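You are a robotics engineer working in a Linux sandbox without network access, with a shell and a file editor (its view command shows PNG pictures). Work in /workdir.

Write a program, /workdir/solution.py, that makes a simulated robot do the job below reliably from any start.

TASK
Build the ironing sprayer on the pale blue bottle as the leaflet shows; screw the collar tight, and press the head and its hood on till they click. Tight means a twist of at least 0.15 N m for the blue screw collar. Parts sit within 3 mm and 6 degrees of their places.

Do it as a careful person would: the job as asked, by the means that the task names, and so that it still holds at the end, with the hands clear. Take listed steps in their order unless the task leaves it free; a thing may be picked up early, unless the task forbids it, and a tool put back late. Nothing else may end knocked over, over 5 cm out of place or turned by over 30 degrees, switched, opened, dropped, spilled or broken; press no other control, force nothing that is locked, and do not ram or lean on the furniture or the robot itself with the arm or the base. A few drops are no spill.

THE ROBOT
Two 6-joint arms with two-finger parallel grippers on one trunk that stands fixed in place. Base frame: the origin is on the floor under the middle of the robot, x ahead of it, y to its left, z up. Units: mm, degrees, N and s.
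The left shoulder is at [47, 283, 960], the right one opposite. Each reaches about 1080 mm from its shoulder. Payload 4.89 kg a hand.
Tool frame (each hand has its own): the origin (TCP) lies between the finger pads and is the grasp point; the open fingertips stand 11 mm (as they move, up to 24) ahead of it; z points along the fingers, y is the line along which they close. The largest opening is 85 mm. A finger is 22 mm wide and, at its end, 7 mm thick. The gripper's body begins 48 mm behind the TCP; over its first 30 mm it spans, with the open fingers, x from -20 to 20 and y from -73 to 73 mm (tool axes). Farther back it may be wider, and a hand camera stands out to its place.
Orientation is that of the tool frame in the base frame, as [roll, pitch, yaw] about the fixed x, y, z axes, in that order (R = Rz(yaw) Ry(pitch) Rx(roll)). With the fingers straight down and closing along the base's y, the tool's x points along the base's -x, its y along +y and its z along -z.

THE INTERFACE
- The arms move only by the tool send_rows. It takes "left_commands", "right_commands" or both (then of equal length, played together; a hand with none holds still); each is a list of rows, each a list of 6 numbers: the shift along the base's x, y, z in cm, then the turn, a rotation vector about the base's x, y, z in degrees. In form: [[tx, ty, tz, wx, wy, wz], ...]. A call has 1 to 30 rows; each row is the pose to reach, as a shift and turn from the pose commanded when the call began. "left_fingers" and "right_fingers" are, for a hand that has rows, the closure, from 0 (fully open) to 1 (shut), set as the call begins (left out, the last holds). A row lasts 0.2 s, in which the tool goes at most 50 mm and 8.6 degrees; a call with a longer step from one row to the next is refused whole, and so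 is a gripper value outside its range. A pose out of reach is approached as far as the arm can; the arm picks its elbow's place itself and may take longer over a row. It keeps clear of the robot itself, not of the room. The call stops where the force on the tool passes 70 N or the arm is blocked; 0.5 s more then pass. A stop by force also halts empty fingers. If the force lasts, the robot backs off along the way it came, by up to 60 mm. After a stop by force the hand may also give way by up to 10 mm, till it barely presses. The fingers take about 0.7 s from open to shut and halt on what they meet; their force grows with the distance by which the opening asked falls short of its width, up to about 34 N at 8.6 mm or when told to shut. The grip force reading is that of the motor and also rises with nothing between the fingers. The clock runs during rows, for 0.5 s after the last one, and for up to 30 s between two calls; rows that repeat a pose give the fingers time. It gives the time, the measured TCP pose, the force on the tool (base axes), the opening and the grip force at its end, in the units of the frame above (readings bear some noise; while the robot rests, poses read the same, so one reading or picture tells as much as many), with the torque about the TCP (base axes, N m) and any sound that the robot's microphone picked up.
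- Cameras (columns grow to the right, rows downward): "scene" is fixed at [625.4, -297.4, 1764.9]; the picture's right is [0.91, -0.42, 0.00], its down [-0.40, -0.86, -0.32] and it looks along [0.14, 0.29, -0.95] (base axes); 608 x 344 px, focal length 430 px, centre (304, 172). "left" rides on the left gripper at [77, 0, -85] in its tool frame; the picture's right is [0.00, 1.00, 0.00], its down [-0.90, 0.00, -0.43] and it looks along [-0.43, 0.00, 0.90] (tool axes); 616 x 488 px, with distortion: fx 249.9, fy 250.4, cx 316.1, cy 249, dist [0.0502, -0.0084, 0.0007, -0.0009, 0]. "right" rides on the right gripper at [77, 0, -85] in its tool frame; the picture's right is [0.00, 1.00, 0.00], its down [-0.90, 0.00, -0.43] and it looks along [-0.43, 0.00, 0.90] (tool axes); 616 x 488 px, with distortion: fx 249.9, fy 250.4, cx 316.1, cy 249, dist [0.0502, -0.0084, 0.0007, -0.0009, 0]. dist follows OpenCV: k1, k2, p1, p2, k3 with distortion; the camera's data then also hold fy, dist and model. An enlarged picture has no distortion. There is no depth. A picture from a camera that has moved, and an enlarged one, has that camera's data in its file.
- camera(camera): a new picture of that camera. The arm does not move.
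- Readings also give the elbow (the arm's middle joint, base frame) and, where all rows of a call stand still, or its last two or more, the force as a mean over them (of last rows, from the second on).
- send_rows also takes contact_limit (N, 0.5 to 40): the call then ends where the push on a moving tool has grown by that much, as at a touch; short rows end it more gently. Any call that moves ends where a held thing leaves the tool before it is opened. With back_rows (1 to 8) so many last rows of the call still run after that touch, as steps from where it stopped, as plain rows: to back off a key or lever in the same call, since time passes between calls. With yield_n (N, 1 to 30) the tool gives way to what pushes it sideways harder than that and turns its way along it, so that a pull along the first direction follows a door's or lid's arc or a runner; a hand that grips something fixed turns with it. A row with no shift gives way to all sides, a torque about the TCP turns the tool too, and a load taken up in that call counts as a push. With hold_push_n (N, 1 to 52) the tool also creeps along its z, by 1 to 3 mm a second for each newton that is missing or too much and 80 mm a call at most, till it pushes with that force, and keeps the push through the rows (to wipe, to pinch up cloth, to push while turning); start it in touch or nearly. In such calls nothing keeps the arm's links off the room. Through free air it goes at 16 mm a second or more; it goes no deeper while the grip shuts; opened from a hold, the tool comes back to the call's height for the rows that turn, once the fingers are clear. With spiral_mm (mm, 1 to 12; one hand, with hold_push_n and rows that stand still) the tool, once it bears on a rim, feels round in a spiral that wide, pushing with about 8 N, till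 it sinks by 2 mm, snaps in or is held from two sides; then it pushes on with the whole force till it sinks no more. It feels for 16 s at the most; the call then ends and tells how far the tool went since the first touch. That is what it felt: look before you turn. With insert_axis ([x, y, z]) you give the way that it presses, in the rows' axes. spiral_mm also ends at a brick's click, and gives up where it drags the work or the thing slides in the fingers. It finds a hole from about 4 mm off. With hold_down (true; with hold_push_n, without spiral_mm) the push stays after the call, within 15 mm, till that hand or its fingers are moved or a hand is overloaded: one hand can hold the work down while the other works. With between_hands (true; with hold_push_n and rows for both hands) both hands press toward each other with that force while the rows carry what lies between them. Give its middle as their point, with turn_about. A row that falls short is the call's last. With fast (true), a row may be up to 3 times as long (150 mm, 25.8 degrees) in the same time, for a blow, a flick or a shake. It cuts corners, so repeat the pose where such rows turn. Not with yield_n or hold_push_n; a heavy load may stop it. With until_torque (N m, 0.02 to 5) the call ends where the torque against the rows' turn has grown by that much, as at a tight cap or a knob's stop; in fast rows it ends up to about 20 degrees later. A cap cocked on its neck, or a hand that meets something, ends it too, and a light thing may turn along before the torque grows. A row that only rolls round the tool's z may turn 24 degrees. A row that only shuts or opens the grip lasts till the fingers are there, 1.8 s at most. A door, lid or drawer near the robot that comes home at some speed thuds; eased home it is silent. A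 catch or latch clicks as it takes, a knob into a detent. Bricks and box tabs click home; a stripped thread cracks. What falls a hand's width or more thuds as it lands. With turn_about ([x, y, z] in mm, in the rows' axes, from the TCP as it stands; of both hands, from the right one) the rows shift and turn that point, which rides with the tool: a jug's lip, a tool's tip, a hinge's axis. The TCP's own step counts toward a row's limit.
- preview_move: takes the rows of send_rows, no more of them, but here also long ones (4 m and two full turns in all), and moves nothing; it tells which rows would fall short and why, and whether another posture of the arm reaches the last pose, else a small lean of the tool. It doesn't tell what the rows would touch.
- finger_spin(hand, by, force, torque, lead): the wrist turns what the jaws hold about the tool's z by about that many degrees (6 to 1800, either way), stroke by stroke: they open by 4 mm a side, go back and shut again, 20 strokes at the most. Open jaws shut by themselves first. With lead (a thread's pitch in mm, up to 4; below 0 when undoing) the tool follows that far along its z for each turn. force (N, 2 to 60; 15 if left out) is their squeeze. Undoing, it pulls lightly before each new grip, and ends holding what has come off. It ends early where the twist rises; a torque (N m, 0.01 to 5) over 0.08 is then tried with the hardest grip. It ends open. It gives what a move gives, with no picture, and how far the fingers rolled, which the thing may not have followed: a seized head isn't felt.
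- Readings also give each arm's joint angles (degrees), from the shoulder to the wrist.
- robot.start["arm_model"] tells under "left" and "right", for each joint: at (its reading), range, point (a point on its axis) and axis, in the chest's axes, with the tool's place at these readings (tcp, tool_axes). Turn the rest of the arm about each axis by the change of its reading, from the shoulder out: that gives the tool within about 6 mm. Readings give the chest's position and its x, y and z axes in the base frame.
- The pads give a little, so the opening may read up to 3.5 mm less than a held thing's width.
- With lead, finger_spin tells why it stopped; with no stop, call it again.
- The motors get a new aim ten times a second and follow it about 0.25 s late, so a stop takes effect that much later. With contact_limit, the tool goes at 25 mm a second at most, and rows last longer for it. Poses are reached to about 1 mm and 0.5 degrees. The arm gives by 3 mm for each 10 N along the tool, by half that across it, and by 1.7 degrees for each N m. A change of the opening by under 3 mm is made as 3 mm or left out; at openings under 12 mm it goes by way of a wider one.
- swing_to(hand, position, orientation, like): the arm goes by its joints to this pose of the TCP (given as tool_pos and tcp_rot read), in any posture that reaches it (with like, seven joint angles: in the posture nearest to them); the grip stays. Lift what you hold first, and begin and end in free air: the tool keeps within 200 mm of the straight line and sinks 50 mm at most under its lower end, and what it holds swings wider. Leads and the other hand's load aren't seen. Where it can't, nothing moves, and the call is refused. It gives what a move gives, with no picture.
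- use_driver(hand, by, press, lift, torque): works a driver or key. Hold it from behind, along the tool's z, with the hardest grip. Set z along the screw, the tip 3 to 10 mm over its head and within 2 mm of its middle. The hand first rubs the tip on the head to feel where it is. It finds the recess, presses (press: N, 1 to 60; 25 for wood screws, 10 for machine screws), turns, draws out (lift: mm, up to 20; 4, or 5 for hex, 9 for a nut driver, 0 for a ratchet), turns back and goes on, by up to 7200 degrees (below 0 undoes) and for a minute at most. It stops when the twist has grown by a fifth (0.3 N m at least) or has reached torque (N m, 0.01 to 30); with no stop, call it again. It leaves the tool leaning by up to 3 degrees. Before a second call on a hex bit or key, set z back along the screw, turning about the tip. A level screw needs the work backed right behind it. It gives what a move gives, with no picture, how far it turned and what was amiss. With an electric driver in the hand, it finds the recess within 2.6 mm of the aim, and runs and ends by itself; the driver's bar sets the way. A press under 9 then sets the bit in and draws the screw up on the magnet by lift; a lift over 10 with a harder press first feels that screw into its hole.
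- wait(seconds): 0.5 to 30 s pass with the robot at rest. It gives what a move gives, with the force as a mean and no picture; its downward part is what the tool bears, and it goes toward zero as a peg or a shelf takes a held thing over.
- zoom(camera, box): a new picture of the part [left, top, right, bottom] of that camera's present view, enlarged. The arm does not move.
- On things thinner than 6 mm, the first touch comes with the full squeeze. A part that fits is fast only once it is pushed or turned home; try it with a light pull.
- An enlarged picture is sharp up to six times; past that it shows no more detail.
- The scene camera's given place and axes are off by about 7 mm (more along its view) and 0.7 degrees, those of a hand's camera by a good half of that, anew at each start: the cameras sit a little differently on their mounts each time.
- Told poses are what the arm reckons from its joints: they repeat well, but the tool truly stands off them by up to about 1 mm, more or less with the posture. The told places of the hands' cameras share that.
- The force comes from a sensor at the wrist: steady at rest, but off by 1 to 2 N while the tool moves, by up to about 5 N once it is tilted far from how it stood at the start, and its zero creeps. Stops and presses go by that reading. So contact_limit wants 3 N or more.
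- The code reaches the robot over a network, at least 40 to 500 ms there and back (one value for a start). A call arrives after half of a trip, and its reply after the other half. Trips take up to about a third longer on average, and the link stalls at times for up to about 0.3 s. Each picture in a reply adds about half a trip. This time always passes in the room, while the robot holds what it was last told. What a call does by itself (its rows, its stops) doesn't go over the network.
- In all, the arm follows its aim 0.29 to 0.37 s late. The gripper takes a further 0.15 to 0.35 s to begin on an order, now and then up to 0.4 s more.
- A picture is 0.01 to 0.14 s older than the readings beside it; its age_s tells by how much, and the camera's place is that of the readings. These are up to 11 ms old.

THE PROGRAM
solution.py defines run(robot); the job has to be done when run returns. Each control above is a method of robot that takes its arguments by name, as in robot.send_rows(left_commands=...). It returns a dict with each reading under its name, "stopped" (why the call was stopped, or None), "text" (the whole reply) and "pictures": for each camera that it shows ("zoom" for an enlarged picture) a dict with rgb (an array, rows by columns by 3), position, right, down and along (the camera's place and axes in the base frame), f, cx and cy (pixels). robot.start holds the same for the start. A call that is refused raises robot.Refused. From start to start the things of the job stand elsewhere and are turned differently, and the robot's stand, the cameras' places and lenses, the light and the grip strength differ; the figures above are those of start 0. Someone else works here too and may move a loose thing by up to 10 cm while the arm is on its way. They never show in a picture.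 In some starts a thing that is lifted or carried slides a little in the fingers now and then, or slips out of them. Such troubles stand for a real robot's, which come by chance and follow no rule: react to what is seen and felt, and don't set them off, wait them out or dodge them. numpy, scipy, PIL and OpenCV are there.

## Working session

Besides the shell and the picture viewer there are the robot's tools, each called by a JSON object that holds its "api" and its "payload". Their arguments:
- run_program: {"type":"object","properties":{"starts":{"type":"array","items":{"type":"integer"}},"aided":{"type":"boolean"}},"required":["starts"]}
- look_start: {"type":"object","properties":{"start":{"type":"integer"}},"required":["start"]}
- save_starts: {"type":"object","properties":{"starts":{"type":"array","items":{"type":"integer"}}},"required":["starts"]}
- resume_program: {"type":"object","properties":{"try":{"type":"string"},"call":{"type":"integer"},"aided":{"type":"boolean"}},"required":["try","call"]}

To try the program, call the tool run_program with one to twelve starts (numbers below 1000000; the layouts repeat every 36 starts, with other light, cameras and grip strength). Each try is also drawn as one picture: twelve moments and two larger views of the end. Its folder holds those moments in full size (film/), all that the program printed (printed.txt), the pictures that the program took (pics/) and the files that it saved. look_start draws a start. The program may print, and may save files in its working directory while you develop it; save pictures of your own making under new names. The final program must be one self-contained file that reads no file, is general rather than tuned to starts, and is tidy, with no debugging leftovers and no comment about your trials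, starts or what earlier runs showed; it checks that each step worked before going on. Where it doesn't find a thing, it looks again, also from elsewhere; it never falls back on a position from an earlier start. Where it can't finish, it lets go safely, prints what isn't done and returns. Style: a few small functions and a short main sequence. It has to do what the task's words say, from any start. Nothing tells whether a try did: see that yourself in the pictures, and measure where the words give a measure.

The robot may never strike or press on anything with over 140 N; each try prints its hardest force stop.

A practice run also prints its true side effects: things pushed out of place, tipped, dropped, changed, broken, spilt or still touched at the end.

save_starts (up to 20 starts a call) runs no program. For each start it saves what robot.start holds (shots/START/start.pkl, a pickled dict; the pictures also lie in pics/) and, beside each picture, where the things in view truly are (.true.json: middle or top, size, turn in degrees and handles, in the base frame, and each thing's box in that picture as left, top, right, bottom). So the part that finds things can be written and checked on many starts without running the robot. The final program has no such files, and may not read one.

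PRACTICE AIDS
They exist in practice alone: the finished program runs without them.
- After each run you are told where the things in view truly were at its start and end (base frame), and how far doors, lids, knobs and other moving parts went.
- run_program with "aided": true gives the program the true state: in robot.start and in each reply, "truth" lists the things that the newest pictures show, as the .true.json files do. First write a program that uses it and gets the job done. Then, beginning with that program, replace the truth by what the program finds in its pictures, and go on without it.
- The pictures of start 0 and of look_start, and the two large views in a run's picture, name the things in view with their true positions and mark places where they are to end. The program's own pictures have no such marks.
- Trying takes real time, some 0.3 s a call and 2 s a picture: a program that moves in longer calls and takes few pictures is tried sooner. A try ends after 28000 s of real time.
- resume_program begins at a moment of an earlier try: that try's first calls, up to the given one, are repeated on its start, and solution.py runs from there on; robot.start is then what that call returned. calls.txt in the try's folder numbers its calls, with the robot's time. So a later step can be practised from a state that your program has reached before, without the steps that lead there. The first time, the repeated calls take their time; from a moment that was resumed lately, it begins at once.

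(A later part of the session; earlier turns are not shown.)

```bash
cd /workdir && sed -n 1,420p dev/b.py
```

```text
# ---------------------------------------------------------------- the arms

STRETCH = 803


class Hand:
    """One arm with its gripper and camera."""

    def __init__(self, robot, side):
        self.robot, self.side = robot, side
        self.sign = 1 if side == "left" else -1
        self.base = np.array(robot.start["chest position"]) + [60, 420 * self.sign, 0]
        self.parking = pose([460, 350 * self.sign, 1110], attitude(-40 * self.sign, -15))
        self.mount, self.bias = CAMERA, np.zeros(3)
        self.other, self.elbow_room = None, 480
        self.read(robot.start)
        self.aim = self.tool

    def read(self, reply):
        rotation = Rotation.from_euler("xyz", reply[self.side + "_tcp_rot"], degrees=True).as_matrix()
        self.tool = pose(reply[self.side + "_tool_pos"] + self.bias, rotation)
        self.twist = reply[self.side + "_torque"][2]
        self.width = reply[self.side + "_grip_width"]
        self.text = reply["text"]

    def posture(self, tool):
        """The arm's heading, the way from its shoulder to its wrist, and the last joint's angle for a tool pose."""
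        wrist = apply(tool, [0, 0, -242]) - self.base
        bearing = heading(wrist) + self.sign * np.degrees(np.arcsin(min(1, 134 / norm(wrist[:2]))))
        across = spin(bearing)[:, 1]
        link = np.cross(tool[:3, 2], across)
        link /= norm(link)
        wrist = wrist - 100 * link
        last = np.degrees(np.arctan2(np.cross(tool[:3, 0], -link) @ tool[:3, 2], -link @ tool[:3, 0]))
        return bearing, wrist - across * (wrist @ across), last

    def reaches(self, tool):
        _, wrist, last = self.posture(tool)
        return norm(wrist) < STRETCH and abs(last) < 169 and self.sign * (self.base + wrist)[1] < self.elbow_room

    def within_reach(self, tool):
        """The pose, drawn toward the shoulder if it lies too far out."""
        wrist = self.posture(tool)[1]
        return shifted(tool, -wrist * [1, 1, 0] * max(0, norm(wrist) - STRETCH - 4) * norm(wrist) / norm(wrist[:2]) ** 2)

    def yaw(self, tool):
        """The tool's yaw, counted on from the arm's heading so that it follows the last joint."""
        bearing = self.posture(tool)[0]
        return bearing + wrap(heading(tool[:3, 1]) - 90 - bearing)

    def between(self, start, end, step):
        """Poses from start to end; the turn about the vertical goes the way the last joint allows."""
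        yaws = self.yaw(start), self.yaw(end)
        leans = [spin(-yaw) @ tool[:3, :3] for yaw, tool in zip(yaws, (start, end))]
        swing, shift = turn_vector(leans[1] @ leans[0].T), end[:3, 3] - start[:3, 3]
        count = int(max(norm(shift) / step, np.hypot(yaws[1] - yaws[0], norm(swing)) / 7.5)) + 1
        poses = [self.within_reach(pose(start[:3, 3] + shift * k, spin(yaws[0] + (yaws[1] - yaws[0]) * k) @ turn(swing * k) @ leans[0]))
                 for k in np.arange(1, count + 1) / count]
        longest = max(norm(a[:3, 3] - b[:3, 3]) for a, b in zip([start] + poses, poses))
        return poses if longest < 48 or step < 3 else self.between(start, end, step * 0.7)

    def play(self, poses, **options):
        """Run through the poses. Returns whether a limit among the options ended the move."""
        for first in range(0, len(poses), 22):
            batch = poses[first:first + 22]
            rows = [[*(p[:3, 3] - self.aim[:3, 3]) / 10, *turn_vector(p[:3, :3] @ self.aim[:3, :3].T)] for p in batch]
            reply = self.robot.send_rows(**{self.side + "_commands": np.round(rows, 4).tolist()}, **options)
            self.read(reply)
            stop = reply["stopped"]
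            self.aim = self.tool if stop or "out of reach" in self.text else batch[-1]
            if stop and "asked" not in stop:
                raise Trouble(stop)
            if stop:
                return True
        return False

    def move(self, *goals, step=36.0, **options):
        poses = [self.aim]
        for goal in goals:
            poses += self.between(poses[-1], self.within_reach(goal), step)
        return self.play(poses[1:] + poses[-1:], **options)

    def travel(self, goal, height=1000):
        """Go to a pose by way of the free air above the board."""
        self.move(*[raised(each, max(0, height - each[2, 3])) for each in (self.aim, goal)], goal)

    def park(self):
        if norm(self.aim - self.parking) > 1:
            self.travel(self.parking, 1030)

    def settle(self, goal):
        """Go to a pose close by and correct what the joints leave over."""
        self.move(goal, step=15)
        for _ in range(2):
            error = np.r_[goal[:3, 3] - self.tool[:3, 3], turn_vector(goal[:3, :3] @ self.tool[:3, :3].T)]
            if norm(error[:3]) < 0.4 and norm(error[3:]) < 0.5:
                break
            self.play([nudged(self.aim, 0.8 * error)] * 2)

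    def glide(self, goal, **options):
        """Move slowly from a settled pose, keeping its correction."""
        return self.move(shifted(self.aim, goal[:3, 3] - self.tool[:3, 3]), step=3, **options)

    def open_to(self, width):
        self.play([self.aim] * 2, **{self.side + "_fingers": float(np.clip(1 - width / 85.5, 0, 1))})

    def look(self, point, size):
        """A picture that shows at least `size` mm around the point."""
        seen = apply(inv(self.tool @ self.mount), point)
        u, v = np.array([316, 249]) + 250 * seen[:2] / seen[2]
        half = np.clip(250 * size / seen[2], 41, 244) * np.array([616 / 488, 1])
        u, v = np.clip([u, v], half, [616, 488] - half)
        box = np.round([u - half[0], v - half[1], u + half[0], v + half[1]]).tolist()
        picture = self.robot.zoom(camera=self.side, box=box)["pictures"]["zoom"]
        axes = np.array([picture["right"], picture["down"], picture["along"]]).T
        tool = pose(self.tool[:3, 3], Rotation.from_matrix(axes @ CAMERA[:3, :3].T).as_matrix())
        screens = [(finger_shape(hand.width), hand.tool) for hand in (self, self.other)]
        return View(picture, tool, tool @ self.mount, screens)

    def look_with_both(self, point, size):
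        return [self.look(point, size), self.other.look(point, size)]

    def vantage(self, point, yaw, lean, distance, above=0.0):
        """The tool pose from which the camera sees the point `above` degrees off its axis, away from the fingers."""
        rotation = attitude(yaw, lean)
        ray = apply(self.mount, distance * turn([above, 0, 0])[:, 2])
        return pose(np.asarray(point) - rotation @ ray, rotation)

    def toward(self, frame):
        return heading(frame[:3, 3] - self.base)

    def watch(self, rim, work_heading):
        """Stand off to the side of the other hand, which points along work_heading, and face the bottle's top."""
        self.travel(self.vantage(apply(rim, [0, 0, 25]), work_heading - 95 * self.sign, -42, 285), 1030)


def calibrate(hand, rim):
    """Find how the hand's camera sits on its mount from several views of the bottle's rim. Returns the rim's pose."""
    views, values = [], np.zeros(9)
    for yaw, lean, distance, above in ((-45, -38, 190, 5), (0, -45, 170, 10), (45, -35, 280, 5), (130, 38, 260, 10),
                                       (155, 35, 170, -10), (155, 42, 280, -10)):
        hand.move(hand.vantage(rim[:3, 3], hand.toward(rim) + hand.sign * yaw, lean, distance, above))
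        views.append(hand.look(rim[:3, 3], 32))

    def residuals(values):
        for view in views:
            view.camera = view.tool @ CAMERA @ nudged(pose(), values[:6])
        errors = [misfit(shifted(rim, values[6:]), view, match) for view, match in found]
        return np.r_[np.concatenate(errors), values[:3] / 4, values[3:6] / 0.4]

    for doubt, reach, fewest in ((5, 15, 3), (2, 4, 4), (1, 0, 5)):
        fits = [fit(NECK, [view], shifted(rim, values[6:]), [doubt] * 3 + [0] * 3, reach) for view in views]
        found = [(view, matches(NECK, seen, view, 0.2)) for view, (seen, score) in zip(views, fits) if score > 0.65]
        if len(found) < fewest:
            raise Trouble("the bottle's neck is not seen clearly")
        values = least_squares(residuals, values, loss="soft_l1", f_scale=0.7).x
        residuals(values)
    hand.mount = CAMERA @ nudged(pose(), values[:6])
    return shifted(rim, values[6:])


def gripper_points(width):
    """Points all over the gripper, its camera and its wrist (tool frame)."""
    tip, half = fingertip(width), width / 2
    boxes = [(-11, 11, half, half + 7.5, tip - 38, tip), (-8, 8, half + 7, half + 14, tip - 38, tip - 5),
             (-19, 19, half, half + 30, tip - 50, tip - 34), (-20, 20, 0, half / 2 + 48, -50, tip - 50),
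             (-20, 20, 0, half / 4 + 62, -95, -50), (-38, 38, 0, 38, -200, -95), (-50, 50, 0, 50, -290, -200),
             (38, 98, 0, 15, -125, -81), (-60, -28, 0, 24, -125, -78)]
    points = []
    for box in boxes:
        spacing = 4 if box[4] > -40 else 9
        axes = [np.linspace(low, high, int((high - low) / spacing) + 2) for low, high in zip(box[::2], box[1::2])]
        points.append(np.stack(np.meshgrid(*axes), axis=-1).reshape(-1, 3))
    points = np.vstack(points)
    return np.vstack([points, points * [1, -1, 1]])


# ---------------------------------------------------------------- the parts and their board

MAT_HEIGHT = 762.0
RIM_HEIGHT = 124.5
ROD_TOP = 36.5
NOSE_HEADING = 88.5

# Hues as log(red / green) and log(blue / green), taken against the mat's own.
HUES = {"mat": (0, 0), "grey": (0.19, 0.04), "wood": (0.42, -0.22), "wood's edge": (0.2, -0.12), "pale": (-0.07, 0.17),
        "blue": (-0.2, 0.42), "green": (-0.42, -0.3), "red": (0.95, -0.06), "yellow": (0.34, -0.8)}

# The board's woodwork and the bottle, about the bottle's axis: x, y, half side, corner radius, top.
FIXTURES = [(0, 0, 39, 0, 28), (0, 0, 17, 12, 85), (0, 0, 0, 29, 102), (0, 0, 0, 16, 125), (-120, 110, 0, 11, 14),
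            (-120, 175, 0, 15, 23), (-120, 240, 0, 8.5, 40), (-15, 120, 0, 4, 15), (-15, 185, 0, 4, 11),
            (-15, 250, 0, 11, 6), (-120, -110, 0, 6, 13), (-120, -269, 0, 8, 24), (-10, -137.5, 9, 0, 76), (-10, -205, 9, 0, 14)]
POST = block(-23.5, -5.5, 9, -63, 12.5)


def pad_grip(point, width, yaw, lean, pad=(-11, 0)):
    """The tool pose that lays a spot of the pads (across the finger, back from its tip) on a point."""
    rotation = attitude(yaw, lean)
    return pose(np.asarray(point) - rotation @ [pad[0], 0, fingertip(width) - pad[1]], rotation)


def low_grips(width, contact, aheads):
    """Grips on a round part that reach down to a given height of it; the first is the best."""
    grips = []
    for ahead in aheads:
        for lean in (35, 45):
            slope = np.tan(np.radians(lean))
            grips.append(pad_grip([-ahead, 0, contact - max(ahead / slope, -ahead * slope)], width, 180, lean))
    return [pose(rotation=spin(0)) @ grip for grip in grips]


class Part:
    """stand: its holder on the board; seat: its place on the rim, or on the head for the head's own parts."""

    def __init__(self, name, shape, hue, shade, stand, seat, width, squeeze, grips):
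        self.name, self.shape, self.hue, self.shade = name, shape, hue, shade
        self.stand, self.seat = pose(stand, spin(90)), pose(seat)
        self.width, self.squeeze, self.grips = width, squeeze, grips
        self.round = isinstance(shape, (Lathe, Ball))
        grid = np.mgrid[-25:45:0.9, -18.2:18:0.9, -48:82:1.3].reshape(3, -1).T
        inside = grid[shape.holds(grid)]
        self.cloud = inside[np.random.default_rng(0).permutation(len(inside))[:2500]]
        self.low, self.high = inside.min(axis=0), inside.max(axis=0)
        self.middle, self.size = (self.low + self.high) / 2, norm(self.high - self.low) / 2


DARK, ANY, LIGHT = (-3, -0.25), (-3, 3), (0.1, 3)
seal = Part("seal", SEAL, "grey", DARK, (-120, 110, 8), (0, 0, -6), 27.8, 3, low_grips(27.8, 5, [1.8, -3]))
barrel = Part("barrel", BARREL, "grey", LIGHT, (-120, 175, 0), (0, 0, -46), 27.8, 3, low_grips(27.8, 48.1, [1.8, -5]))
tube = Part("dip tube", TUBE, "grey", LIGHT, (-120, 240, 0), (0, 0, -113.5), 13.1, 3, low_grips(13.1, 72.7, [2.6, -5]))
ball = Part("ball", BALL, "grey", ANY, (-15, 120, 15.7), (0, 0, -36.8), 8.6, 3, low_grips(8.6, 2.1, [1.5]))
spring = Part("spring", SPRING, "grey", ANY, (-15, 185, 0), (0, 0, -33.5), 12.6, 3, low_grips(12.6, 17.3, [3, -4, -10]))
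piston = Part("piston", PISTON, "green", ANY, (-15, 250, 0), (0, 0, -9.5), 7.2, 3, low_grips(7.2, 36.7, [4, -4, -10]))
bush = Part("bush", BUSH, "yellow", ANY, (-120, -110, 8), (0, 0, 1), 27.8, 3, low_grips(27.8, 4.1, [1.8, -2]))
collar = Part("collar", COLLAR, "blue", ANY, (-120, -185, 0), (0, 0, -9.5), 35.8, 3, low_grips(35.8, 9, [2, -6]))
head = Part("head", HEAD, "grey", LIGHT, (-120, -269, 14), (0, 0, 25.5), 18, 8, [pad_grip([0, 0, 18.3], 18, 180, 45, (0, 9))])
trigger = Part("trigger", TRIGGER, "blue", ANY, (-10, -123.5, 63.5), (21.2, 0, 17.8), 16, 6, [pad_grip([7.5, 0, 0.9], 16, 180, 45)])
nozzle = Part("nozzle", NOZZLE, "red", ANY, (-10, -214.4, 22), (26.3, 0, 17.8), 16, 6, [pad_grip([13.5, 0, -4], 16, 180, 45)])
hood = Part("hood", HOOD, "blue", ANY, (-10, -290, 0), (-4, 0, 8), 25, 8, [pad_grip([-1, 0, 15], 25, 180, 45, (0, 9))])
PARTS = [seal, barrel, tube, ball, spring, piston, bush, collar, head, trigger, nozzle, hood]


class Ground:
    """A height map of what stands on the board, to tell how much room a gripper or a part has."""

    def __init__(self, board, points):
        self.board = board
        heights = np.full((800, 1400), -50, "f4")
        np.maximum.at(heights, self.cells(points), points[:, 2])
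        discs = {gap: cv2.getStructuringElement(cv2.MORPH_ELLIPSE, (2 * gap + 3,) * 2) for gap in (1, 2, 3, 5, 8)}
        self.levels = {gap: np.maximum(cv2.dilate(heights, disc) + gap, 0.8) for gap, disc in discs.items()}

    @staticmethod
    def cells(points):
        return tuple(np.clip(np.rint(points[:, :2]).astype(int) + [500, 700], 0, [799, 1399]).T)

    def room(self, frame, points):
        points = apply(inv(self.board) @ frame, points)
        cells = self.cells(points)
        return max([gap for gap, heights in self.levels.items() if (points[:, 2] > heights[cells]).all()], default=0)


class Bench:
    """The two arms, the board (origin under the bottle's axis) and where each part was last seen."""

    def __init__(self, robot):
        self.left, self.right = self.hands = Hand(robot, "left"), Hand(robot, "right")
        self.left.other, self.right.other = self.right, self.left
        self.board, self.places, self.mounted = None, {}, []

    @property
    def rim(self):
        return raised(self.board, RIM_HEIGHT)

    def nearer_hand(self, frame):
        return self.left if apply(inv(self.board), frame[:3, 3])[1] > -20 else self.right

    def on_stand(self, part):
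        return norm((self.places[part] - self.board @ part.stand)[:3, 3]) < 5

    def ground(self, but):
        """Everything but one part and the holder that it sits on."""
        grid = np.mgrid[-40:41, -40:41].reshape(2, -1).T
        points = [apply(inv(self.board) @ place, part.cloud) for part, place in self.places.items() if part is not but]
        for x, y, half, radius, top in FIXTURES:
            if not (self.on_stand(but) and norm(but.stand[:2, 3] - [x, y]) < 20):
                inside = grid[norm(np.maximum(abs(grid) - half, 0), axis=1) <= radius]
                points.append(np.c_[inside + [x, y], np.full(len(inside), top)])
        return Ground(self.board, np.vstack(points))

    def stack(self):
        """The neck with what shows of the round parts on it."""
        shown = [part for part in self.mounted if part in (seal, barrel, piston, bush, collar)]
        return Group(NECK, *[(part.shape, part.seat) for part in shown])


# ---------------------------------------------------------------- finding things

def mat_pixels(view):
    red, green, blue = cv2.GaussianBlur(view.image, (0, 0), 1.5).transpose(2, 0, 1)
    mask = (2 * green - red - blue > 0.16) & (green - red > 0.03) & (green - blue > 0.03)
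    _, labels, stats, _ = cv2.connectedComponentsWithStats(cv2.morphologyEx(mask.astype("u1"), cv2.MORPH_OPEN, np.ones((5, 5))))
    return np.isin(labels, 1 + np.flatnonzero(stats[1:, 4] > 0.1 * stats[1:, 4].max(initial=0)))


def find_board(bench):
    """Find the green mat, then the bottle on it, and set both cameras and arms by the bottle's rim."""
    for x, y in ((800, 60), (720, 0), (880, 120)):
        points = []
        for hand in bench.hands:
            spot = [x, y + 220 * hand.sign, MAT_HEIGHT]
            hand.move(hand.vantage(spot, 0, -5, 520, 15))
            view = hand.look(spot, 1000)
            points += view.point(np.argwhere(mat_pixels(view))[::7, ::-1], MAT_HEIGHT)[:, :2].tolist()
        middle, sides, angle = cv2.minAreaRect(np.float32(points or [[0, 0]]))
        if abs(np.sort(sides) - [335, 895]).max() > 35:
            continue
        rim = pose([*middle, MAT_HEIGHT], spin((angle + 45) % 90 - 45)) @ pose([45, 0, RIM_HEIGHT])
        bench.left.elbow_room = rim[1, 3] + 490
        try:
            bench.right.park()
            rim = calibrate(bench.left, rim)
            bench.left.park()
            bench.right.bias += (rim - calibrate(bench.right, rim))[:3, 3]
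            bench.right.park()
        except Trouble:
            continue
        bench.board = raised(rim, -RIM_HEIGHT)
        return
    raise Trouble("the bottle was not found")


def patches(view, board):
    """Patches on the mat that are not of its colour: (hue, shade, mask)."""
    colour = view.image - np.median(view.image[mat_pixels(view)], axis=0)
    nearest = norm((colour[..., ::2] - colour[..., 1:2])[:, :, None] - np.array([*HUES.values()]), axis=-1).argmin(axis=-1)
    floor = apply(inv(board), view.point(np.mgrid[:616, :488].T, board[2, 3]))
    on_mat = (abs(floor[..., :2] + [45, 0]) < [168, 448]).all(axis=-1)
    for index, hue in enumerate(HUES):
        if any(part.hue == hue for part in PARTS):
            mask = cv2.morphologyEx(((nearest == index) & on_mat).astype("u1"), cv2.MORPH_OPEN, np.ones((3, 3)))
            count, labels, stats, _ = cv2.connectedComponentsWithStats(mask)
            for label in range(1, count):
                if 20 < stats[label, 4] < 9000:
                    yield hue, colour[labels == label].mean(), np.argwhere(labels == label)[:, ::-1]


def silhouette(view, part, place):
    """The pixels that a part covers."""
    pixels = np.rint(view.project(apply(place, part.cloud))).astype(int)
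    corner = pixels.min(axis=0) - 4
    mask = np.zeros(pixels.max(axis=0) - corner + 5, "u1")
    mask[tuple((pixels - corner).T)] = 1
    return np.argwhere(cv2.morphologyEx(mask, cv2.MORPH_CLOSE, np.ones((4, 4)))) + corner


def overlap(pixels, others):
    shared = len(np.intersect1d(pixels @ [1, 4096], others @ [1, 4096], assume_unique=True))
    return shared / (len(pixels) + len(others) - shared)


def resting_poses(part, board):
    """The ways a part can rest on the mat, as poses over the board's origin."""
    yaws = [0] if part.round else range(0, 360, 15)
    return [board @ pose([0, 0, -part.low[2] * (part in (trigger, nozzle))], spin(yaw)) for yaw in yaws]


def sightings(view, found, part, board):
    """Poses in which the part would explain one of the patches, as (merit, pose), the best first."""
    ranked = []
    for hue, shade, pixels in found:
        if hue == part.hue and part.shade[0] < shade < part.shade[1]:
            ranked.append((1.4 * overlap(silhouette(view, part, board @ part.stand), pixels), board @ part.stand))
            for place in resting_poses(part, board):
                height = apply(place, part.middle)[2]
                middle = view.point(pixels.mean(axis=0), height)
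                place = shifted(place, middle - apply(place, part.middle))
                place = shifted(place, middle - view.point(silhouette(view, part, place).mean(axis=0), height))
                ranked.append((overlap(silhouette(view, part, place), pixels), place))
    return sorted([each for each in ranked if each[0] > 0.45], key=lambda each: -each[0])


def survey(bench, hand, wanted=None, shift=(0, 0)):
    """Look over the hand's half of the board and note where the loose parts are. Returns the wanted part's sightings."""
    spot = apply(bench.board, [-55, 200 * hand.sign, 0])
    hand.other.park()
    hand.travel(shifted(hand.vantage(spot, 0, -10, 400, 15), [shift[0], shift[1] * hand.sign, 0]), 1030)
    view = hand.look(spot, 205)
    found = list(patches(view, bench.board))
    seen = {part: sightings(view, found, part, bench.board) for part in PARTS if part not in bench.mounted}
    for part, ranked in seen.items():
        if ranked and ranked[0][0] > 0.55:
            bench.places[part] = ranked[0][1]
    return seen.get(wanted)


def give_on_board(part):
    return [3, 3, 0, 0, 0, 0 if part.round else 5]


def inspect(hand, part, places):
    """Decide between poses of a part by a close look from its side. Returns the best with its score."""
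    middle, across = apply(places[0], part.middle), heading(places[0][:3, 1])
    yaw = hand.toward(places[0]) + (across - hand.toward(places[0]) + 90) % 180 - 90
    hand.travel(hand.vantage(middle, yaw, -12, 270))
    view = hand.look(middle, part.size + 10)
    return max([fit(part.shape, [view], place, give_on_board(part), 5) for place in places], key=lambda each: each[1])


def find(bench, part):
    """Look for a part, from other places too if need be, and note its pose."""
    first = bench.nearer_hand(bench.places.get(part, bench.board @ part.stand))
    for shift in ((0, 0), (110, -120), (-40, 60)):
        for hand in (first, first.other):
            ranked = survey(bench, hand, part, shift)
            places = [place for merit, place in ranked[:6] if merit > ranked[0][0] - 0.12]
            if places:
                bench.places[part], score = inspect(hand, part, places) if len(places) > 1 else (places[0], 1)
                if score > 0.4:
                    return
```

```bash
cd /workdir && sed -n 420,800p dev/b.py
```

```text
                    return
    raise Trouble(f"the {part.name} was not found")


# ---------------------------------------------------------------- picking up

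def over_bottle(bench, hand, part, grip, height):
    """The pose of a round part on the bottle's axis, turned so that the hand reaches it best."""
    yaw = hand.toward(bench.rim) + 175 * hand.sign - (heading(grip[:3, 1]) - 90)
    return pose(apply(bench.rim, [0, 0, height]), spin(yaw))


def best_grip(bench, part, hands, grips, usable):
    """The hand and the grip with the most room, of those that reach the part and pass the test `usable`."""
    ground, place, options = bench.ground(part), bench.places[part], []
    points = np.vstack([gripper_points(part.width), gripper_points(part.width + 9)])
    for hand in hands:
        for rank, grip in enumerate(grips):
            if usable(hand, grip):
                for yaw in range(0, 360, 6) if part.round else [0]:
                    tool = place @ pose(rotation=spin(yaw)) @ grip
                    wrist = apply(tool, [0, 0, -200])
                    if hand.reaches(tool) and hand.reaches(raised(tool, 45)) and norm(wrist - hand.other.parking[:3, 3]) > 300:
                        room = ground.room(tool, points)
                        awkward = abs(hand.yaw(tool) - hand.toward(place) - 175 * hand.sign) / 200
                        merit = room - 0.8 * rank - awkward - 1.5 * (hand is not hands[0])
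                        options += [(merit, hand, grip, inv(place) @ tool)] * (room > 0)
    return max(options, key=lambda option: option[0])[1:] if options else None


def take(bench, hand, part, grip):
    """Close in on a part, grip it and lift it. Returns its pose in the tool's frame."""
    place, pegged = bench.places[part], part is trigger and bench.on_stand(part)
    hand.other.park()
    hand.open_to(part.width + 22)
    hand.travel(raised(place @ grip, 42))
    view = hand.look(apply(place, part.middle), min(part.size + 6, 34))
    place, score = fit(Group(TRIGGER, POST) if pegged else part.shape, [view], place, give_on_board(part), 6)
    if score < 0.4:
        raise Trouble(f"the {part.name} is not where it was seen")
    hand.open_to(part.width + 9)
    hand.settle(raised(place @ grip, 30))
    if hand.glide(place @ grip, contact_limit=5):
        raise Trouble(f"the fingers met something beside the {part.name}")
    hand.settle(place @ grip)
    hand.open_to(part.width - part.squeeze)
    held = inv(hand.tool) @ place
    check_hold(hand, part)
    if pegged:
        hand.move(shifted(hand.aim, 16 * place[:3, 0]), step=3)
    hand.move(raised(hand.aim, 45), step=12)
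    check_hold(hand, part)
    return held


def check_hold(hand, part):
    if abs(hand.width + 0.2 - part.width) > 1.6:
        raise Trouble(f"the {part.name} is not in the fingers as it should be")


def measure_held(hand, part, held, screens=()):
    """See with both cameras how the part sits in the fingers by now."""
    check_hold(hand, part)
    views = hand.look_with_both(apply(hand.tool @ held, part.middle), part.size + 6)
    give = [2, 2, 2] + [0 if part is ball else 2] * 2 + [0 if part.round else 2]
    place, score = fit(part.shape, views, hand.tool @ held, give, 4, screens)
    if score < 0.3:
        raise Trouble(f"the {part.name} is not seen in the fingers")
    return inv(hand.tool) @ place


def free_spot(bench, part, hand):
    """An empty spot on the hand's side of the mat, near the arm."""
    ground, grid = bench.ground(part), np.mgrid[-1:1.01:0.05, -1:1.01:0.05].reshape(2, -1).T
    disc = np.c_[grid[norm(grid, axis=1) <= 1], np.ones((norm(grid, axis=1) <= 1).sum())]
    spots = [bench.board @ pose([x, y * hand.sign, 0]) for x in range(-170, 0, 20) for y in range(130, 400, 20)]
    spots.sort(key=lambda spot: norm(spot[:2, 3] - bench.board[:2, 3] + [140, -240 * hand.sign]))
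    for radius in (65, 45, 30):
        for spot in spots:
            if ground.room(spot, disc * [radius, radius, 2]):
                return spot
    raise Trouble("there is no free spot on the mat")


def shift_aside(bench, part):
    """Set a part that cannot be gripped as needed down in the open, turned the way that suits."""
    first = bench.nearer_hand(bench.places[part])
    point = [part.middle[0], 0, max(part.high[2] - 9, 5)]
    grips = [pad_grip(point, part.width, yaw, lean, (0, 4)) for lean in (0, 20, -20, 35, -35) for yaw in (0, 180)]
    choice = best_grip(bench, part, (first, first.other), grips, lambda hand, grip: True)
    if not choice:
        raise Trouble(f"there is no room to grip the {part.name}")
    hand, _, grip = choice
    spot, ground = free_spot(bench, part, hand), bench.ground(part)
    goals = [spot @ pose(rotation=spin(yaw)) for yaw in sorted(range(-180, 180, 10), key=lambda yaw: abs(yaw - 50))]
    goals = [goal for goal in goals if hand.reaches(goal @ grip) and ground.room(goal @ grip, gripper_points(part.width + 12))]
    if not goals:
        raise Trouble(f"there is no room to set the {part.name} down")
    held = take(bench, hand, part, grip)
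    hand.travel(raised(goals[0] @ inv(held), 15))
    hand.glide(raised(goals[0] @ inv(held), -1), contact_limit=3)
    hand.open_to(part.width + 12)
    hand.move(raised(hand.aim, 50))
    bench.places[part] = goals[0]


def pick(bench, part, hands, usable=lambda hand, grip: True):
    """Find a part and take it in one of its working grips. Returns the hand, the grip and the part's pose in the tool."""
    find(bench, part)
    for _ in range(3):
        choice = best_grip(bench, part, hands or sorted(bench.hands, key=lambda hand: hand is not bench.nearer_hand(bench.places[part])), part.grips, usable)
        if choice:
            hand, grip, turned = choice
            return hand, grip, take(bench, hand, part, turned) @ turned @ inv(grip)
        shift_aside(bench, part)
    raise Trouble(f"the {part.name} cannot be gripped")


# ---------------------------------------------------------------- the steps

def find_axis(bench, hand, screens):
    """Where the bottle's top is just now, by the hand's own camera."""
    view = hand.look(apply(bench.rim, [0, 0, 15 * (piston in bench.mounted)]), 27)
    rim, score = fit(bench.stack(), [view], bench.rim, [2, 2, 0, 0, 0, 0], 4, screens)
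    if score < 0.3:
        raise Trouble("the bottle's top is not seen")
    return rim[:3, 3] - bench.rim[:3, 3]


def stack_heights(bench):
    """Over the rim: the top of the pile of flanges, and the highest point of all."""
    flat = 6 if barrel in bench.mounted else 3 * (seal in bench.mounted)
    return flat, ROD_TOP if piston in bench.mounted else flat


def seen_seated(bench, hand, part):
    """Whether a round part lies in its place, by both cameras."""
    seat, screens = bench.rim @ part.seat, [(bench.stack(), bench.rim)]
    if part in (tube, ball, spring):
        view = hand.look(bench.rim[:3, 3], 16)
        fit(part.shape, [view], seat, [1, 1, 0, 0, 0, 0], 0, screens)
        return fit(BARREL, [view], bench.rim @ barrel.seat, [1, 1, 0, 0, 0, 0], 3)[1] > 0.6
    seat = bench.rim if part is collar else seat
    views = hand.look_with_both(apply(seat, [0, 0, part.high[2] - 6]), 26)
    place, score = fit(part.shape, views, seat, [1, 1, 2, 2, 2, 0], 3, screens)
    return score > 0.35 and abs(place[2, 3] - seat[2, 3]) < 2 + (part is collar) and tilt(place) < 5


def lower_in(bench, part):
    """Bring a round part over the neck, lower it as far as the fingers can go, and let it sink home."""
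    flat, highest = stack_heights(bench)
    hand, grip, held = pick(bench, part, None, lambda hand, grip: hand.reaches(over_bottle(bench, hand, part, grip, highest + 10) @ grip))
    above = over_bottle(bench, hand, part, grip, highest + 4)
    fingers = apply(grip, gripper_points(part.width))[:, 2].min()
    depth = -3 if part is collar else max(flat + 1 - fingers, part.seat[2, 3] - 1)
    hand.travel(above @ pose([-38, 0, 6]) @ inv(held))
    hand.other.watch(bench.rim, heading(above[:3, 0]))
    for _ in range(3):
        offset = find_axis(bench, hand, [(part.shape, hand.tool @ held)])
        held = measure_held(hand, part, held, [(bench.stack(), bench.rim)])
        start = shifted(above, offset) @ inv(held)
        hand.move(raised(start, 6))
        hand.settle(start)
        hand.glide(raised(start, depth - highest - 4), contact_limit=3.5)
        if (hand.tool @ held)[2, 3] < bench.rim[2, 3] + depth + 2.5 + 3 * (part is collar):
            break
        hand.move(raised(start, 6), above @ pose([-38, 0, 6]) @ inv(held), step=10)
    else:
        raise Trouble(f"the {part.name} does not go in")
    check_hold(hand, part)
    hand.open_to(part.width + 10)
    hand.move(raised(hand.aim, 45), step=15)
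    if not seen_seated(bench, hand, part):
        raise Trouble(f"the {part.name} is not seen in its place")
    bench.places[part] = bench.rim @ part.seat


def screw_collar(bench):
    """Turn the collar stroke by stroke until the fingers slip on it with well over the twist asked for."""
    hand = min(bench.hands, key=lambda hand: norm((bench.rim[:3, 3] - hand.base)[:2]))
    toward, height = hand.toward(bench.rim), 0.0

    def at(yaw, height):
        return pose(apply(bench.rim, [0, 0, height + 28.5]), attitude(toward + yaw, -35))

    sweep = next(yaw for yaw in (45, 40, 35, 30, 20) if yaw == 20 or hand.reaches(at(yaw, 20)) and hand.reaches(at(-yaw, 20)))
    hand.other.watch(bench.rim, toward - 10 * hand.sign)
    hand.open_to(48)
    hand.travel(at(sweep, 30))
    for stroke in range(30):
        if stroke % 3 == 0:
            view = hand.other.look(apply(bench.rim, [0, 0, height + 10]), 30)
            seen, score = fit(COLLAR, [view], raised(bench.rim, height), [0.4, 0.4, 2, 1, 1, 0], 3)
            height = seen[2, 3] - bench.rim[2, 3] if score > 0.5 else height
        hand.settle(at(sweep, height))
        hand.open_to(collar.width - 6.5)
        check_hold(hand, collar)
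        lower = max(height - sweep / 60, collar.seat[2, 3])
        hand.move(at(-sweep, lower))
        twist = hand.twist
        hand.open_to(46)
        height = lower
        if twist - hand.twist > 0.22:
            break
    else:
        raise Trouble("the collar does not get tight")
    hand.move(raised(hand.aim, 45), step=15)
    seen, score = fit(COLLAR, hand.look_with_both(bench.rim[:3, 3], 30), bench.rim @ collar.seat, [1, 1, 2, 2, 2, 0], 3)
    if score < 0.4 or abs(seen[2, 3] - bench.rim[2, 3] - collar.seat[2, 3]) > 2.5:
        raise Trouble("the collar is stuck before it is down")


def working_heading(bench):
    """The heading for the nose, as near the leaflet's as the right arm's reach allows."""
    for yaw in np.arange(NOSE_HEADING, 30, -3.0):
        place = pose(apply(bench.rim, head.seat[:3, 3]), spin(yaw))
        if bench.right.reaches(place @ pose([46, 0, 18]) @ nozzle.grips[0]) and bench.right.reaches(place @ pose([50, 0, 18]) @ trigger.grips[0]):
            break
    return yaw


def press_till_click(hand, depth):
    """Press down on what the hand holds; ease off again. Returns whether it clicked."""
    start = hand.tool
    hand.move(shifted(hand.aim, -depth), step=2, contact_limit=26)
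    clicked = "snap" in hand.text
    hand.move(pose(hand.tool[:3, 3] + [0, 0, 1], start[:3, :3]), step=4)
    return clicked


def press_head(bench):
    hand, grip, held = pick(bench, head, [bench.right])
    above = pose(apply(bench.rim, [0, 0, ROD_TOP + 4]), spin(working_heading(bench)))
    hand.travel(above @ pose([-65, 0, 6]) @ inv(held), 1010)
    hand.other.watch(bench.rim, heading(above[:3, 0]))
    for _ in range(3):
        offset = find_axis(bench, hand, [(HEAD, hand.tool @ held)])
        held = measure_held(hand, head, held, [(bench.stack(), bench.rim)])
        start = shifted(above, offset) @ inv(held)
        hand.move(raised(start, 6))
        hand.settle(start)
        if press_till_click(hand, np.array([0, 0, 36])):
            break
        hand.move(raised(start, 6), above @ pose([-65, 0, 6]) @ inv(held), step=10)
    else:
        raise Trouble("the head does not click on")
    hand.open_to(head.width + 14)
    hand.move(raised(hand.aim, 40), step=15)
    bench.places[head] = pose(apply(bench.rim, head.seat[:3, 3]), above[:3, :3])
    if abs(measure_head(bench, hand)[2, 3] - bench.rim[2, 3] - head.seat[2, 3]) > 2.5:
        raise Trouble("the head does not sit right")


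def head_group(bench):
    return Group(HEAD, *[(part.shape, part.seat) for part in (trigger, nozzle, hood) if part in bench.mounted])


def measure_head(bench, hand, screens=(), views=None):
    """Where the head, which can swivel and nod, is just now."""
    place = bench.places[head]
    views = views or hand.look_with_both(apply(place, [10, 0, 16]), 42)
    place, score = fit(head_group(bench), views, place, [1.5, 1.5, 1, 2, 2, 4], 3, screens)
    if score < 0.3:
        raise Trouble("the head is not seen")
    bench.places[head] = place
    return place


def seat_error(bench, hand, part):
    """How far, in the head's axes, one of the head's parts is off its place."""
    seat = bench.places[head] @ part.seat
    views = hand.look_with_both(apply(bench.places[head], [14, 0, 16]), 44)
    place = measure_head(bench, hand, [(part.shape, seat)], views)
    seen, score = fit(part.shape, views, place @ part.seat, [3, 1, 1, 2, 2, 2], 6, [(head_group(bench), place)])
    if score < 0.3:
        raise Trouble(f"the {part.name} is not seen on the head")
    bench.places[part] = seen
    return (inv(place @ part.seat) @ seen)[:3, 3]


def bring_to_head(bench, part, lead):
    """Pick up a part and hold it, measured, at `lead` from its place on the head. Returns the hand and its hold."""
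    hand, _, held = pick(bench, part, [bench.right])
    hand.travel(bench.places[head] @ part.seat @ pose([-65, 0, 62]) @ inv(held), 1020)
    hand.other.watch(bench.rim, heading(bench.places[head][:3, 0]))
    place = measure_head(bench, hand, [(part.shape, hand.tool @ held)])
    held = measure_held(hand, part, held, [(head_group(bench), place)])
    ready = place @ part.seat @ pose(lead) @ inv(held)
    hand.move(raised(ready, place[2, 3] + 90 - (ready @ held)[2, 3] if part is trigger else 25), ready, step=15)
    place = measure_head(bench, hand, [(part.shape, hand.tool @ held)])
    held = measure_held(hand, part, held, [(head_group(bench), place)])
    return hand, held


def slide_on(bench, part):
    """Slide the trigger or the nozzle along the nose, a little high so that the nose's droop cannot jam it."""
    gap = 44.5 - part.low[0] - part.seat[0, 3]
    hand, held = bring_to_head(bench, part, [gap + 1.5, 0, 0])
    seat = bench.places[head] @ part.seat
    hand.settle(seat @ pose([gap, 0, 0.7]) @ inv(held))
    hand.glide(seat @ pose([-0.3, 0, 0.7]) @ inv(held), contact_limit=5)
    check_hold(hand, part)
    hand.open_to(part.width + 12)
    hand.move(raised(hand.aim, 35), step=12)
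    if seat_error(bench, hand, part)[0] > 8:
        raise Trouble(f"the {part.name} is not on the nose")


def press_hood(bench):
    """Lower the hood a little behind its place so that its back wall clears the head, draw it forward and press."""
    hand, held = bring_to_head(bench, hood, [-1.5, 0, 24])
    seat = bench.places[head] @ hood.seat
    hand.settle(seat @ pose([-1.6, 0, 21]) @ inv(held))
    hand.glide(seat @ pose([-1.6, 0, 9]) @ inv(held), contact_limit=4)
    hand.glide(seat @ pose([0.2, 0, 5]) @ inv(held), contact_limit=4)
    clicked = press_till_click(hand, 26 * seat[:3, 2])
    hand.open_to(hood.width + 14)
    hand.move(raised(hand.aim, 40), step=12)
    if not clicked or norm(seat_error(bench, hand, hood)) > 3:
        raise Trouble("the hood does not click on")


def square_up(bench):
    """Squeeze the head lengthwise, which drives trigger and nozzle home, and turn its nose as the leaflet shows."""
    hand = bench.left
    grip = pad_grip([10.5, 0, 18], 70, -90, -35, (0, 6))
    upright = [pose(apply(bench.rim, head.seat[:3, 3]), spin(yaw)) for yaw in np.linspace(heading(bench.places[head][:3, 0]), NOSE_HEADING, 8)]
    bench.right.park()
    hand.open_to(85.5)
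    hand.travel(raised(upright[0] @ grip, 40), 1030)
    hand.settle(upright[0] @ grip)
    hand.open_to(65)
    print("length", hand.width)
    hand.move(*[place @ grip for place in upright])
    hand.settle(upright[-1] @ grip)
    hand.open_to(85.5)
    hand.move(raised(hand.aim, 45), step=12)
    bench.places[head] = upright[-1]
    hand.watch(bench.rim, NOSE_HEADING)
    bench.right.travel(bench.right.vantage(apply(upright[-1], [10, 0, 18]), NOSE_HEADING - 30, -15, 250))
    measure_head(bench, bench.right)


STEPS = [(part, lower_in) for part in PARTS[:8]]


def run(robot):
    bench = Bench(robot)
    find_board(bench)
    for hand in bench.hands:
        survey(bench, hand)
    for part in PARTS:
        step = {head: lambda b, p: press_head(b), trigger: slide_on, nozzle: slide_on, hood: lambda b, p: press_hood(b)}.get(part, lower_in)
        for attempt in range(3):
            try:
                step(bench, part)
                break
            except Trouble as trouble:
                print(part.name, "trouble:", trouble)
                for hand in bench.hands:
                    hand.move(raised(hand.aim, 30))
                    hand.park()
        else:
            return
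        bench.mounted.append(part)
        if part is collar:
            screw_collar(bench)
    square_up(bench)
    for hand in bench.hands:
        hand.park()
```

```bash
cd /workdir && cat dev/dbg.py && cat lay.py && cat dev/r1.py && cat dev/s1.py && ls runs runs/027_start12 && nproc
```

```text
# ======== DEV ========
import pickle, os, time, sys, traceback
from PIL import Image
np.set_printoptions(precision=2, suppress=True, linewidth=200)
LOG=open('log.txt','w',buffering=1)
def log(*a): print(*a,file=LOG)
_fit=fit; _n=[0]; CALLS=[0]; TRUTH={}; T0=time.time()
def shape_name(s): return next((k for k,v in globals().items() if v is s and k.isupper()),'grp')
def overlay(shape,view,place,screens=()):
    im=np.ascontiguousarray((255*(view.rgb/255.)**.8).astype('u1'))
    _,px,_=view.outline(shape,place,screens)
    for p in px: cv2.circle(im,(int(round(p[0]*8)),int(round(p[1]*8))),8,(255,0,255),-1,cv2.LINE_AA,3)
    return im
def fit(shape,views,place,give,reach=0.0,screens=()):
    out,score=_fit(shape,views,place,give,reach,screens)
    by=sys._getframe(1).f_code.co_name
    if by=='calibrate' or (by=='<listcomp>' and shape is NECK): return out,score
    _n[0]+=1; name=f'f{_n[0]:03d}_{shape_name(shape)}'
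    im=np.hstack([overlay(shape,v,out,screens) for v in views]); cv2.putText(im,f'{name} {score:.2f} {by}',(5,20),0,.7,(255,255,0),2)
    Image.fromarray(im).save(f'{name}.jpg',quality=85)
    log(f'  {name} {by} c{CALLS[0]}: {out[:3,3]} d={out[:3,3]-place[:3,3]} up={np.degrees(out[:2,2])} yaw={heading(out[:3,0]):.1f} s={score:.2f}')
    return out,score
class Spy:
    def __init__(s,robot): s._r=robot; s.start=robot.start; s.Refused=robot.Refused
    def __getattr__(s,k):
        f=getattr(s._r,k)
        def g(**kw):
            CALLS[0]+=1; r=f(**kw)
            if r.get('truth'):
                for t in (r['truth']['things'] if isinstance(r['truth'],dict) else r['truth']): TRUTH[t['name']]=(CALLS[0],t)
            extra=[l for l in r['text'].split('\n') if l and not l.startswith(('t:','left_','right_','chest','left joints','right joints')) and k not in('zoom','camera')]
            if extra: log(f'  [{CALLS[0]} {k} t={r.get("t")}]',' | '.join(extra).replace('the force on the tool changed by as much as was asked; the commanded pose now lies on the row\'s line, as far along as the tool got','contact')[:300])
            if k=='send_rows':
                side='left' if 'left_commands' in kw else 'right'
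                TRACE.write(f"{CALLS[0]} {sys._getframe(2).f_code.co_name}<{sys._getframe(3).f_code.co_name} {side} n={len(kw[side+'_commands'])} {r[side+'_tool_pos']} {r[side+'_tcp_rot']} F={r[side+'_force']} T={r[side+'_torque']} w={r[side+'_grip_width']} g={r[side+'_grasp_force']}\n")
            return r
        return g
TRACE=open('trace.txt','w',buffering=1)
def tr(*names):
    for n,(c,t) in TRUTH.items():
        if c>=CALLS[0]-2 and any(k in n for k in names): log('   T',n,t['centre'],t['yaw'],t['tilt'],t['foot_top_z'])
def logged(name,after=None):
    f=globals()[name]
    def g(*a,**k):
        if after is None: log(f'== {name}',*[x.name for x in a if isinstance(x,Part)],f'c{CALLS[0]} {time.time()-T0:.0f}s')
        try: r=f(*a,**k)
        except Trouble as e: log(f'!! {name} c{CALLS[0]}: {e}'); raise
        if after: after(r,*a)
        return r
    globals()[name]=g
for n in ('lower_in','screw_collar','press_head','slide_on','press_hood','square_up','shift_aside'): logged(n)
def _cal(r,h,rim): log('  cal',h.side,r[:3,3],(inv(CAMERA)@h.mount)[:3,3],turn_vector((inv(CAMERA)@h.mount)[:3,:3]))
logged('calibrate',_cal)
logged('best_grip',lambda r,b,p,*a: log('  grip',p.name,r and (r[0].side,[k for k,g in enumerate(a[1]) if g is r[1]],round(r[0].yaw(b.places[p]@r[2])),'room',b.ground(p).room(b.places[p]@r[2],np.vstack([gripper_points(p.width),gripper_points(p.width+9)])))))
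logged('working_heading',lambda r,*a: log('  heading',r))
logged('seat_error',lambda r,*a: (log('  seat error',r),tr('head','trigger','nozzle','piston')))
logged('seen_seated',lambda r,b,h,p: (log('  seated',r),tr(p.name)))
_patches=patches; _s=[0]
def patches(view,board):
    found=list(_patches(view,board)); _s[0]+=1
    pickle.dump((dict(rgb=cv2.imencode('.png',view.rgb)[1],f=view.focal,c=view.centre,camera=view.camera,tool=view.tool),board),open(f'survey{_s[0]:02d}.pkl','wb'))
    Image.fromarray(view.rgb).save(f'survey{_s[0]:02d}.jpg',quality=85)
    return found
logged('survey',lambda r,b,h,*a: log('  survey',_s[0],h.side,f'c{CALLS[0]}',[(round(m,2),(inv(b.board)@p)[:3,3].round().tolist(),round(heading(p[:3,0]))) for m,p in (r or [])[:3]] if a else {p.name:(inv(b.board)@q)[:2,3].round().tolist() for p,q in b.places.items()}))
_run=run
def run(robot):
    try: _run(Spy(robot))
    except Exception: log(traceback.format_exc()); print(traceback.format_exc()[-600:])
    log(f'end c{CALLS[0]} {time.time()-T0:.0f}s')
import json,pickle
import numpy as np
def truth(s):
    d={}
    for c in ['scene','left','right']:
        for t in json.load(open(f'shots/{s}/pics/000_{c}.true.json'))['things']:
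            d[t['name']]=t
    return d
if __name__=='__main__':
  names=set()
  for s in range(36): names|=set(truth(s))
  print(names)
  for s in range(36):
    d=truth(s)
    b=np.array(d['yellow guide bush']['centre'])+[120,110,0] if 'yellow guide bush' in d else np.array(d['white spray head']['centre'])+[120,259,0]
    out=f'{s:2d} B={b[:2]} z={d["blue screw collar"]["foot_top_z"][0]} '
    for n in ['white pump barrel','steel return spring','green pump piston','blue screw collar','blue head hood']:
        if n in d:
            c=np.array(d[n]['centre'])-b
            out+=f'{n.split()[-1][:4]}({c[0]:4.0f},{c[1]:4.0f},{d[n]["yaw"]:4.0f}) '
        else: out+=' '*21
    for n,o in {'black neck seal':(-120,110),'long dip tube':(-120,240),'steel valve ball':(-15,120),'blue trigger':(-10,-119),'red spray nozzle':(-10,-205),'white spray head':(-120,-259),'pale blue sprayer bottle':(0,0)}.items():
        if n in d:
            c=np.array(d[n]['centre'])-b
            if abs(c[:2]-o).max()>0.5 or d[n]['yaw']!=-90: out+=f' !{n}{c[:2]}{d[n]["yaw"]}'
    print(out)
import sys; sys.path.insert(0,'dev'); sys.path.insert(0,'.')
from core import *
from lay import truth
import pickle
class Fake: 
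    start=pickle.load(open('shots/0/start.pkl','rb'))
L,R=Hand(Fake,'left'),Hand(Fake,'right')
def pinch(point,width,lean,yaw=180,depth=9):
    Rm=attitude(yaw,lean); return pose(np.array(point)-Rm@[0,0,fingertip(width)-depth],Rm)
Bs={}
for s in range(36):
    d=truth(s)
    b=np.array(d['yellow guide bush']['centre'])+[120,110,0] if 'yellow guide bush' in d else np.array(d['white spray head']['centre'])+[120,259,0]
    Bs.setdefault(tuple(b[:2]),[]).append(s)
def rng(l): return f'{min(l)}..{max(l)}' if l else '-'
if __name__=='__main__':
  for b,ss in sorted(Bs.items()):
    b=np.array(b); print(b,ss)
    for h in (R,L):
        out=f'   {h.side:5s}'
        for name,at,pt,far in (('trig',[-10,-123,825.5],[6,0,0],48),('nozz',[-10,-213,784],[9,0,0],43)):
            pk=[];pl=[]
            for lean in range(-60,65,5):
                g=pinch(pt,16,lean,depth=6)
                P=pose([b[0]+at[0],b[1]+at[1],at[2]],spin(90))
                if all(h.reaches(shifted(P@g,d)) for d in ([0,0,0],[0,18,0],[0,18,20])): pk.append(lean)
                if any(all(h.reaches(pose([*b,930],spin(y))@pose([x,0,0])@g) for x in (far,20)) for y in range(-180,180,5)): pl.append(lean)
            def show(l): return ','.join(rng([x for x in l if c(x)]) for c in (lambda x:x<0,lambda x:x>=0))
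            out+=f' | {name} pick {show(pk):16s} place {show(pl):16s}'
        print(out)
import sys; sys.path.insert(0,'dev')
from core import *
import pickle
from PIL import Image
np.set_printoptions(precision=2,suppress=True,linewidth=150)
def load(f,k,w):
    return [View(dict(rgb=d['rgb'],f=d['f'],cx=d['c'][0]+.5,cy=d['c'][1]+.5),d['tool'],d['camera'],[(finger_shape(w),d['tool'])]) for d in pickle.load(open(f,'rb'))[k]]
def draw(items,out,cols=3):
    ims=[]
    for v,shape,place in items:
        im=np.ascontiguousarray((255*(v.rgb/255.)**.7).astype('u1'))
        for p in v.outline(shape,place)[1]: cv2.circle(im,(int(round(p[0]*8)),int(round(p[1]*8))),8,(255,0,255),-1,cv2.LINE_AA,3)
        ims.append(im)
    while len(ims)%cols: ims.append(0*ims[0])
    Image.fromarray(np.vstack([np.hstack(ims[i:i+cols]) for i in range(0,len(ims),cols)])).save(out)
def shapefit(make,p0,sig,views,places,group,rounds=(1.2,.8,.5,.3,.3,.2),camsig=.15):
    """Gauss-Newton on distance from found edge points to the model outline"""
    p0=np.array(p0,float); n=len(p0); G=len(places)
    x=np.zeros(n+6*G+2*len(views))
    def parts(x):
        return make(p0+x[:n]*sig),[nudged(places[g],x[n+6*g:n+6*g+6]) for g in range(G)],x[n+6*G:].reshape(-1,2)
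    from scipy.spatial import cKDTree
    cams=[v.centre.copy() for v in views]
    for span in rounds:
        shape,pl,off=parts(x); found=[]
        for v,g,c,o in zip(views,group,cams,off):
            v.centre=c+o
            pts,px,nm,tr=matches(shape,pl[g],v,span); k=tr>.3; found.append((px[k],nm[k],tr[k]))
        def res(x):
            shape,pl,off=parts(x); out=[]
            for v,g,c,o,(px,nm,tr) in zip(views,group,cams,off,found):
                v.centre=c+o
                e=shape.edges(apply(inv(pl[g]),v.eye)); P=apply(pl[g],e[:,:3]); q=v.project(P); t=v.project(P+.01*e[:,3:]@pl[g][:3,:3].T)-q
                t/=norm(t,axis=1,keepdims=True)+1e-12; N=t[:,::-1]*[1,-1]
                f=lambda q,N: np.c_[q,15*(N[:,0]**2-N[:,1]**2),30*N[:,0]*N[:,1]]
                i=cKDTree(f(q,N)).query(f(px,nm))[1]
                out.append(((px-q[i])*N[i]).sum(1)*np.sign((N[i]*nm).sum(1))*tr)
            return np.r_[np.concatenate(out),x[:n]*2,x[n:n+6*G]*.3,x[n+6*G:]/camsig/8]
        for it in range(2):
            r=res(x); J=np.array([(res(x+.03*e)-res(x-.03*e))/.06 for e in np.eye(len(x))]).T
            J[abs(J).max(1)>60]=0
            w=1/np.sqrt(1+(r/(3*span))**2); w[-len(x):]=1
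            x=x-np.linalg.lstsq(J*w[:,None],r*w,rcond=None)[0]
        print(span,np.median(abs(res(x))),p0+x[:n]*sig,flush=True)
    shape,pl,off=parts(x); print(off.T)
    for p in pl: print(p[:3,3],turn_vector(spin(-heading(p[:3,0]))@p[:3,:3]),heading(p[:3,0]))
    return shape,pl
if __name__=='__main__':
  if sys.argv[1]=='head':
    V=load('dev/views_head.pkl','head',60)
    def head(p):
        x0,x1,hw,z0,z1,r,sr,nz,nx,tx,zx,zl=p
        return Group(block(x0,x1,hw,z0,z1,r),Hull([(x1,nz-3.5,nz+3.5,3.5),(nx-1.8,nz-3.5,nz+3.5,3.5),(nx,nz-2.4,nz+2.4,2.4)]),Lathe([(0,-1,sr),(z0,-1,sr)],[(sr,0)],[(sr,0,z0-1)]))
    def full(p):
        x0,x1,hw,z0,z1,r,sr,nz,nx,tx,zx,zl=p
        return Group(head(p),(TRIGGER,pose([tx,0,nz-.25])),(block(0,zl,8,-8,8),pose([zx,0,nz-.25])))
    p0=[-20.5,15.5,9,10,27,2,8.6,18,40.5,21,26.3,18.8]
    P=pose([786.5,1.5,912.5],spin(40)@turn([0,6,0]))
    P,s=fit(full(p0),V[:4],P,[2,2,2,3,3,3],reach=3); print(s)
    shape,pl=shapefit(full,p0,np.array([1,1,.5,1,1,1,.5,1,.01,1,1,.5]),V[:4],[P],[0]*4)
    draw([(v,shape,pl[0]) for v in V[:4]],'pics/s1.png',2)
  elif sys.argv[1]=='nose':
    V=load('dev/views_head.pkl','head',60)[4:]
    def head(p):
        nx,ch,cw,tx=p
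        return Group(block(-20,16,9,9,27,2),Hull([(16,14.5,21.5,3.5),(nx-ch,14.5,21.5,3.5),(nx,18-cw,18+cw,cw)]),(TRIGGER,pose([tx,0,17.8])))
    p0=[41.5,1.8,2.4,27.5]
    P=pose([786.5,1.5,913],spin(39)@turn([0,7,0]))
    P,s=fit(head(p0),V,P,[2,2,2,3,3,3],reach=3); print(s)
    shape,pl=shapefit(head,p0,np.array([1,1,1,2]),V,[P],[0]*2)
    draw([(v,shape,pl[0]) for v in V],'pics/s1.png',2)
  else:
    V=load('dev/views_hood.pkl','hood',28)
    def hood(p):
        xa,la,ha,wa,xb,hb,wb,xc,hc,wc,xd,hd,wd,r=p
        return Hull([(xa,la,ha,wa),(xb,r,hb,wb),(xc,r,hc,wc),(xd,r,hd,wd)],r)
    p0=[-19.6,6,15.4,9.7,-15.8,19.6,10.8,0.2,21.4,10.8,18.3,19.6,10.8,1.7]
    P=pose([808.9,-235.8,762.5],spin(219.4))
    shape,pl=shapefit(hood,p0,np.ones(14)*1.,V,[P],[0]*9)
    draw([(v,shape,pl[0]) for v in V],'pics/s2.png',3)
runs:
003_start1
004_start0
005_start0
006_start0
007_start0
008_start0
009_start0
010_start27
011_start5
012_start5
013_start5
014_start5
015_start5
016_start5
017_start5
018_start5
019_start5
020_start5
021_start5
022_start5
023_start5
024_start5
025_start5
026_start5
027_start1
027_start12
027_start22
027_start8

runs/027_start12:
all_left.jpg
all_right.jpg
calls.txt
film
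film.png
fit001_NECK_0.jpg
fit002_NECK_0.jpg
fit003_NECK_0.jpg
pics
printed.txt
solution.py
2
```

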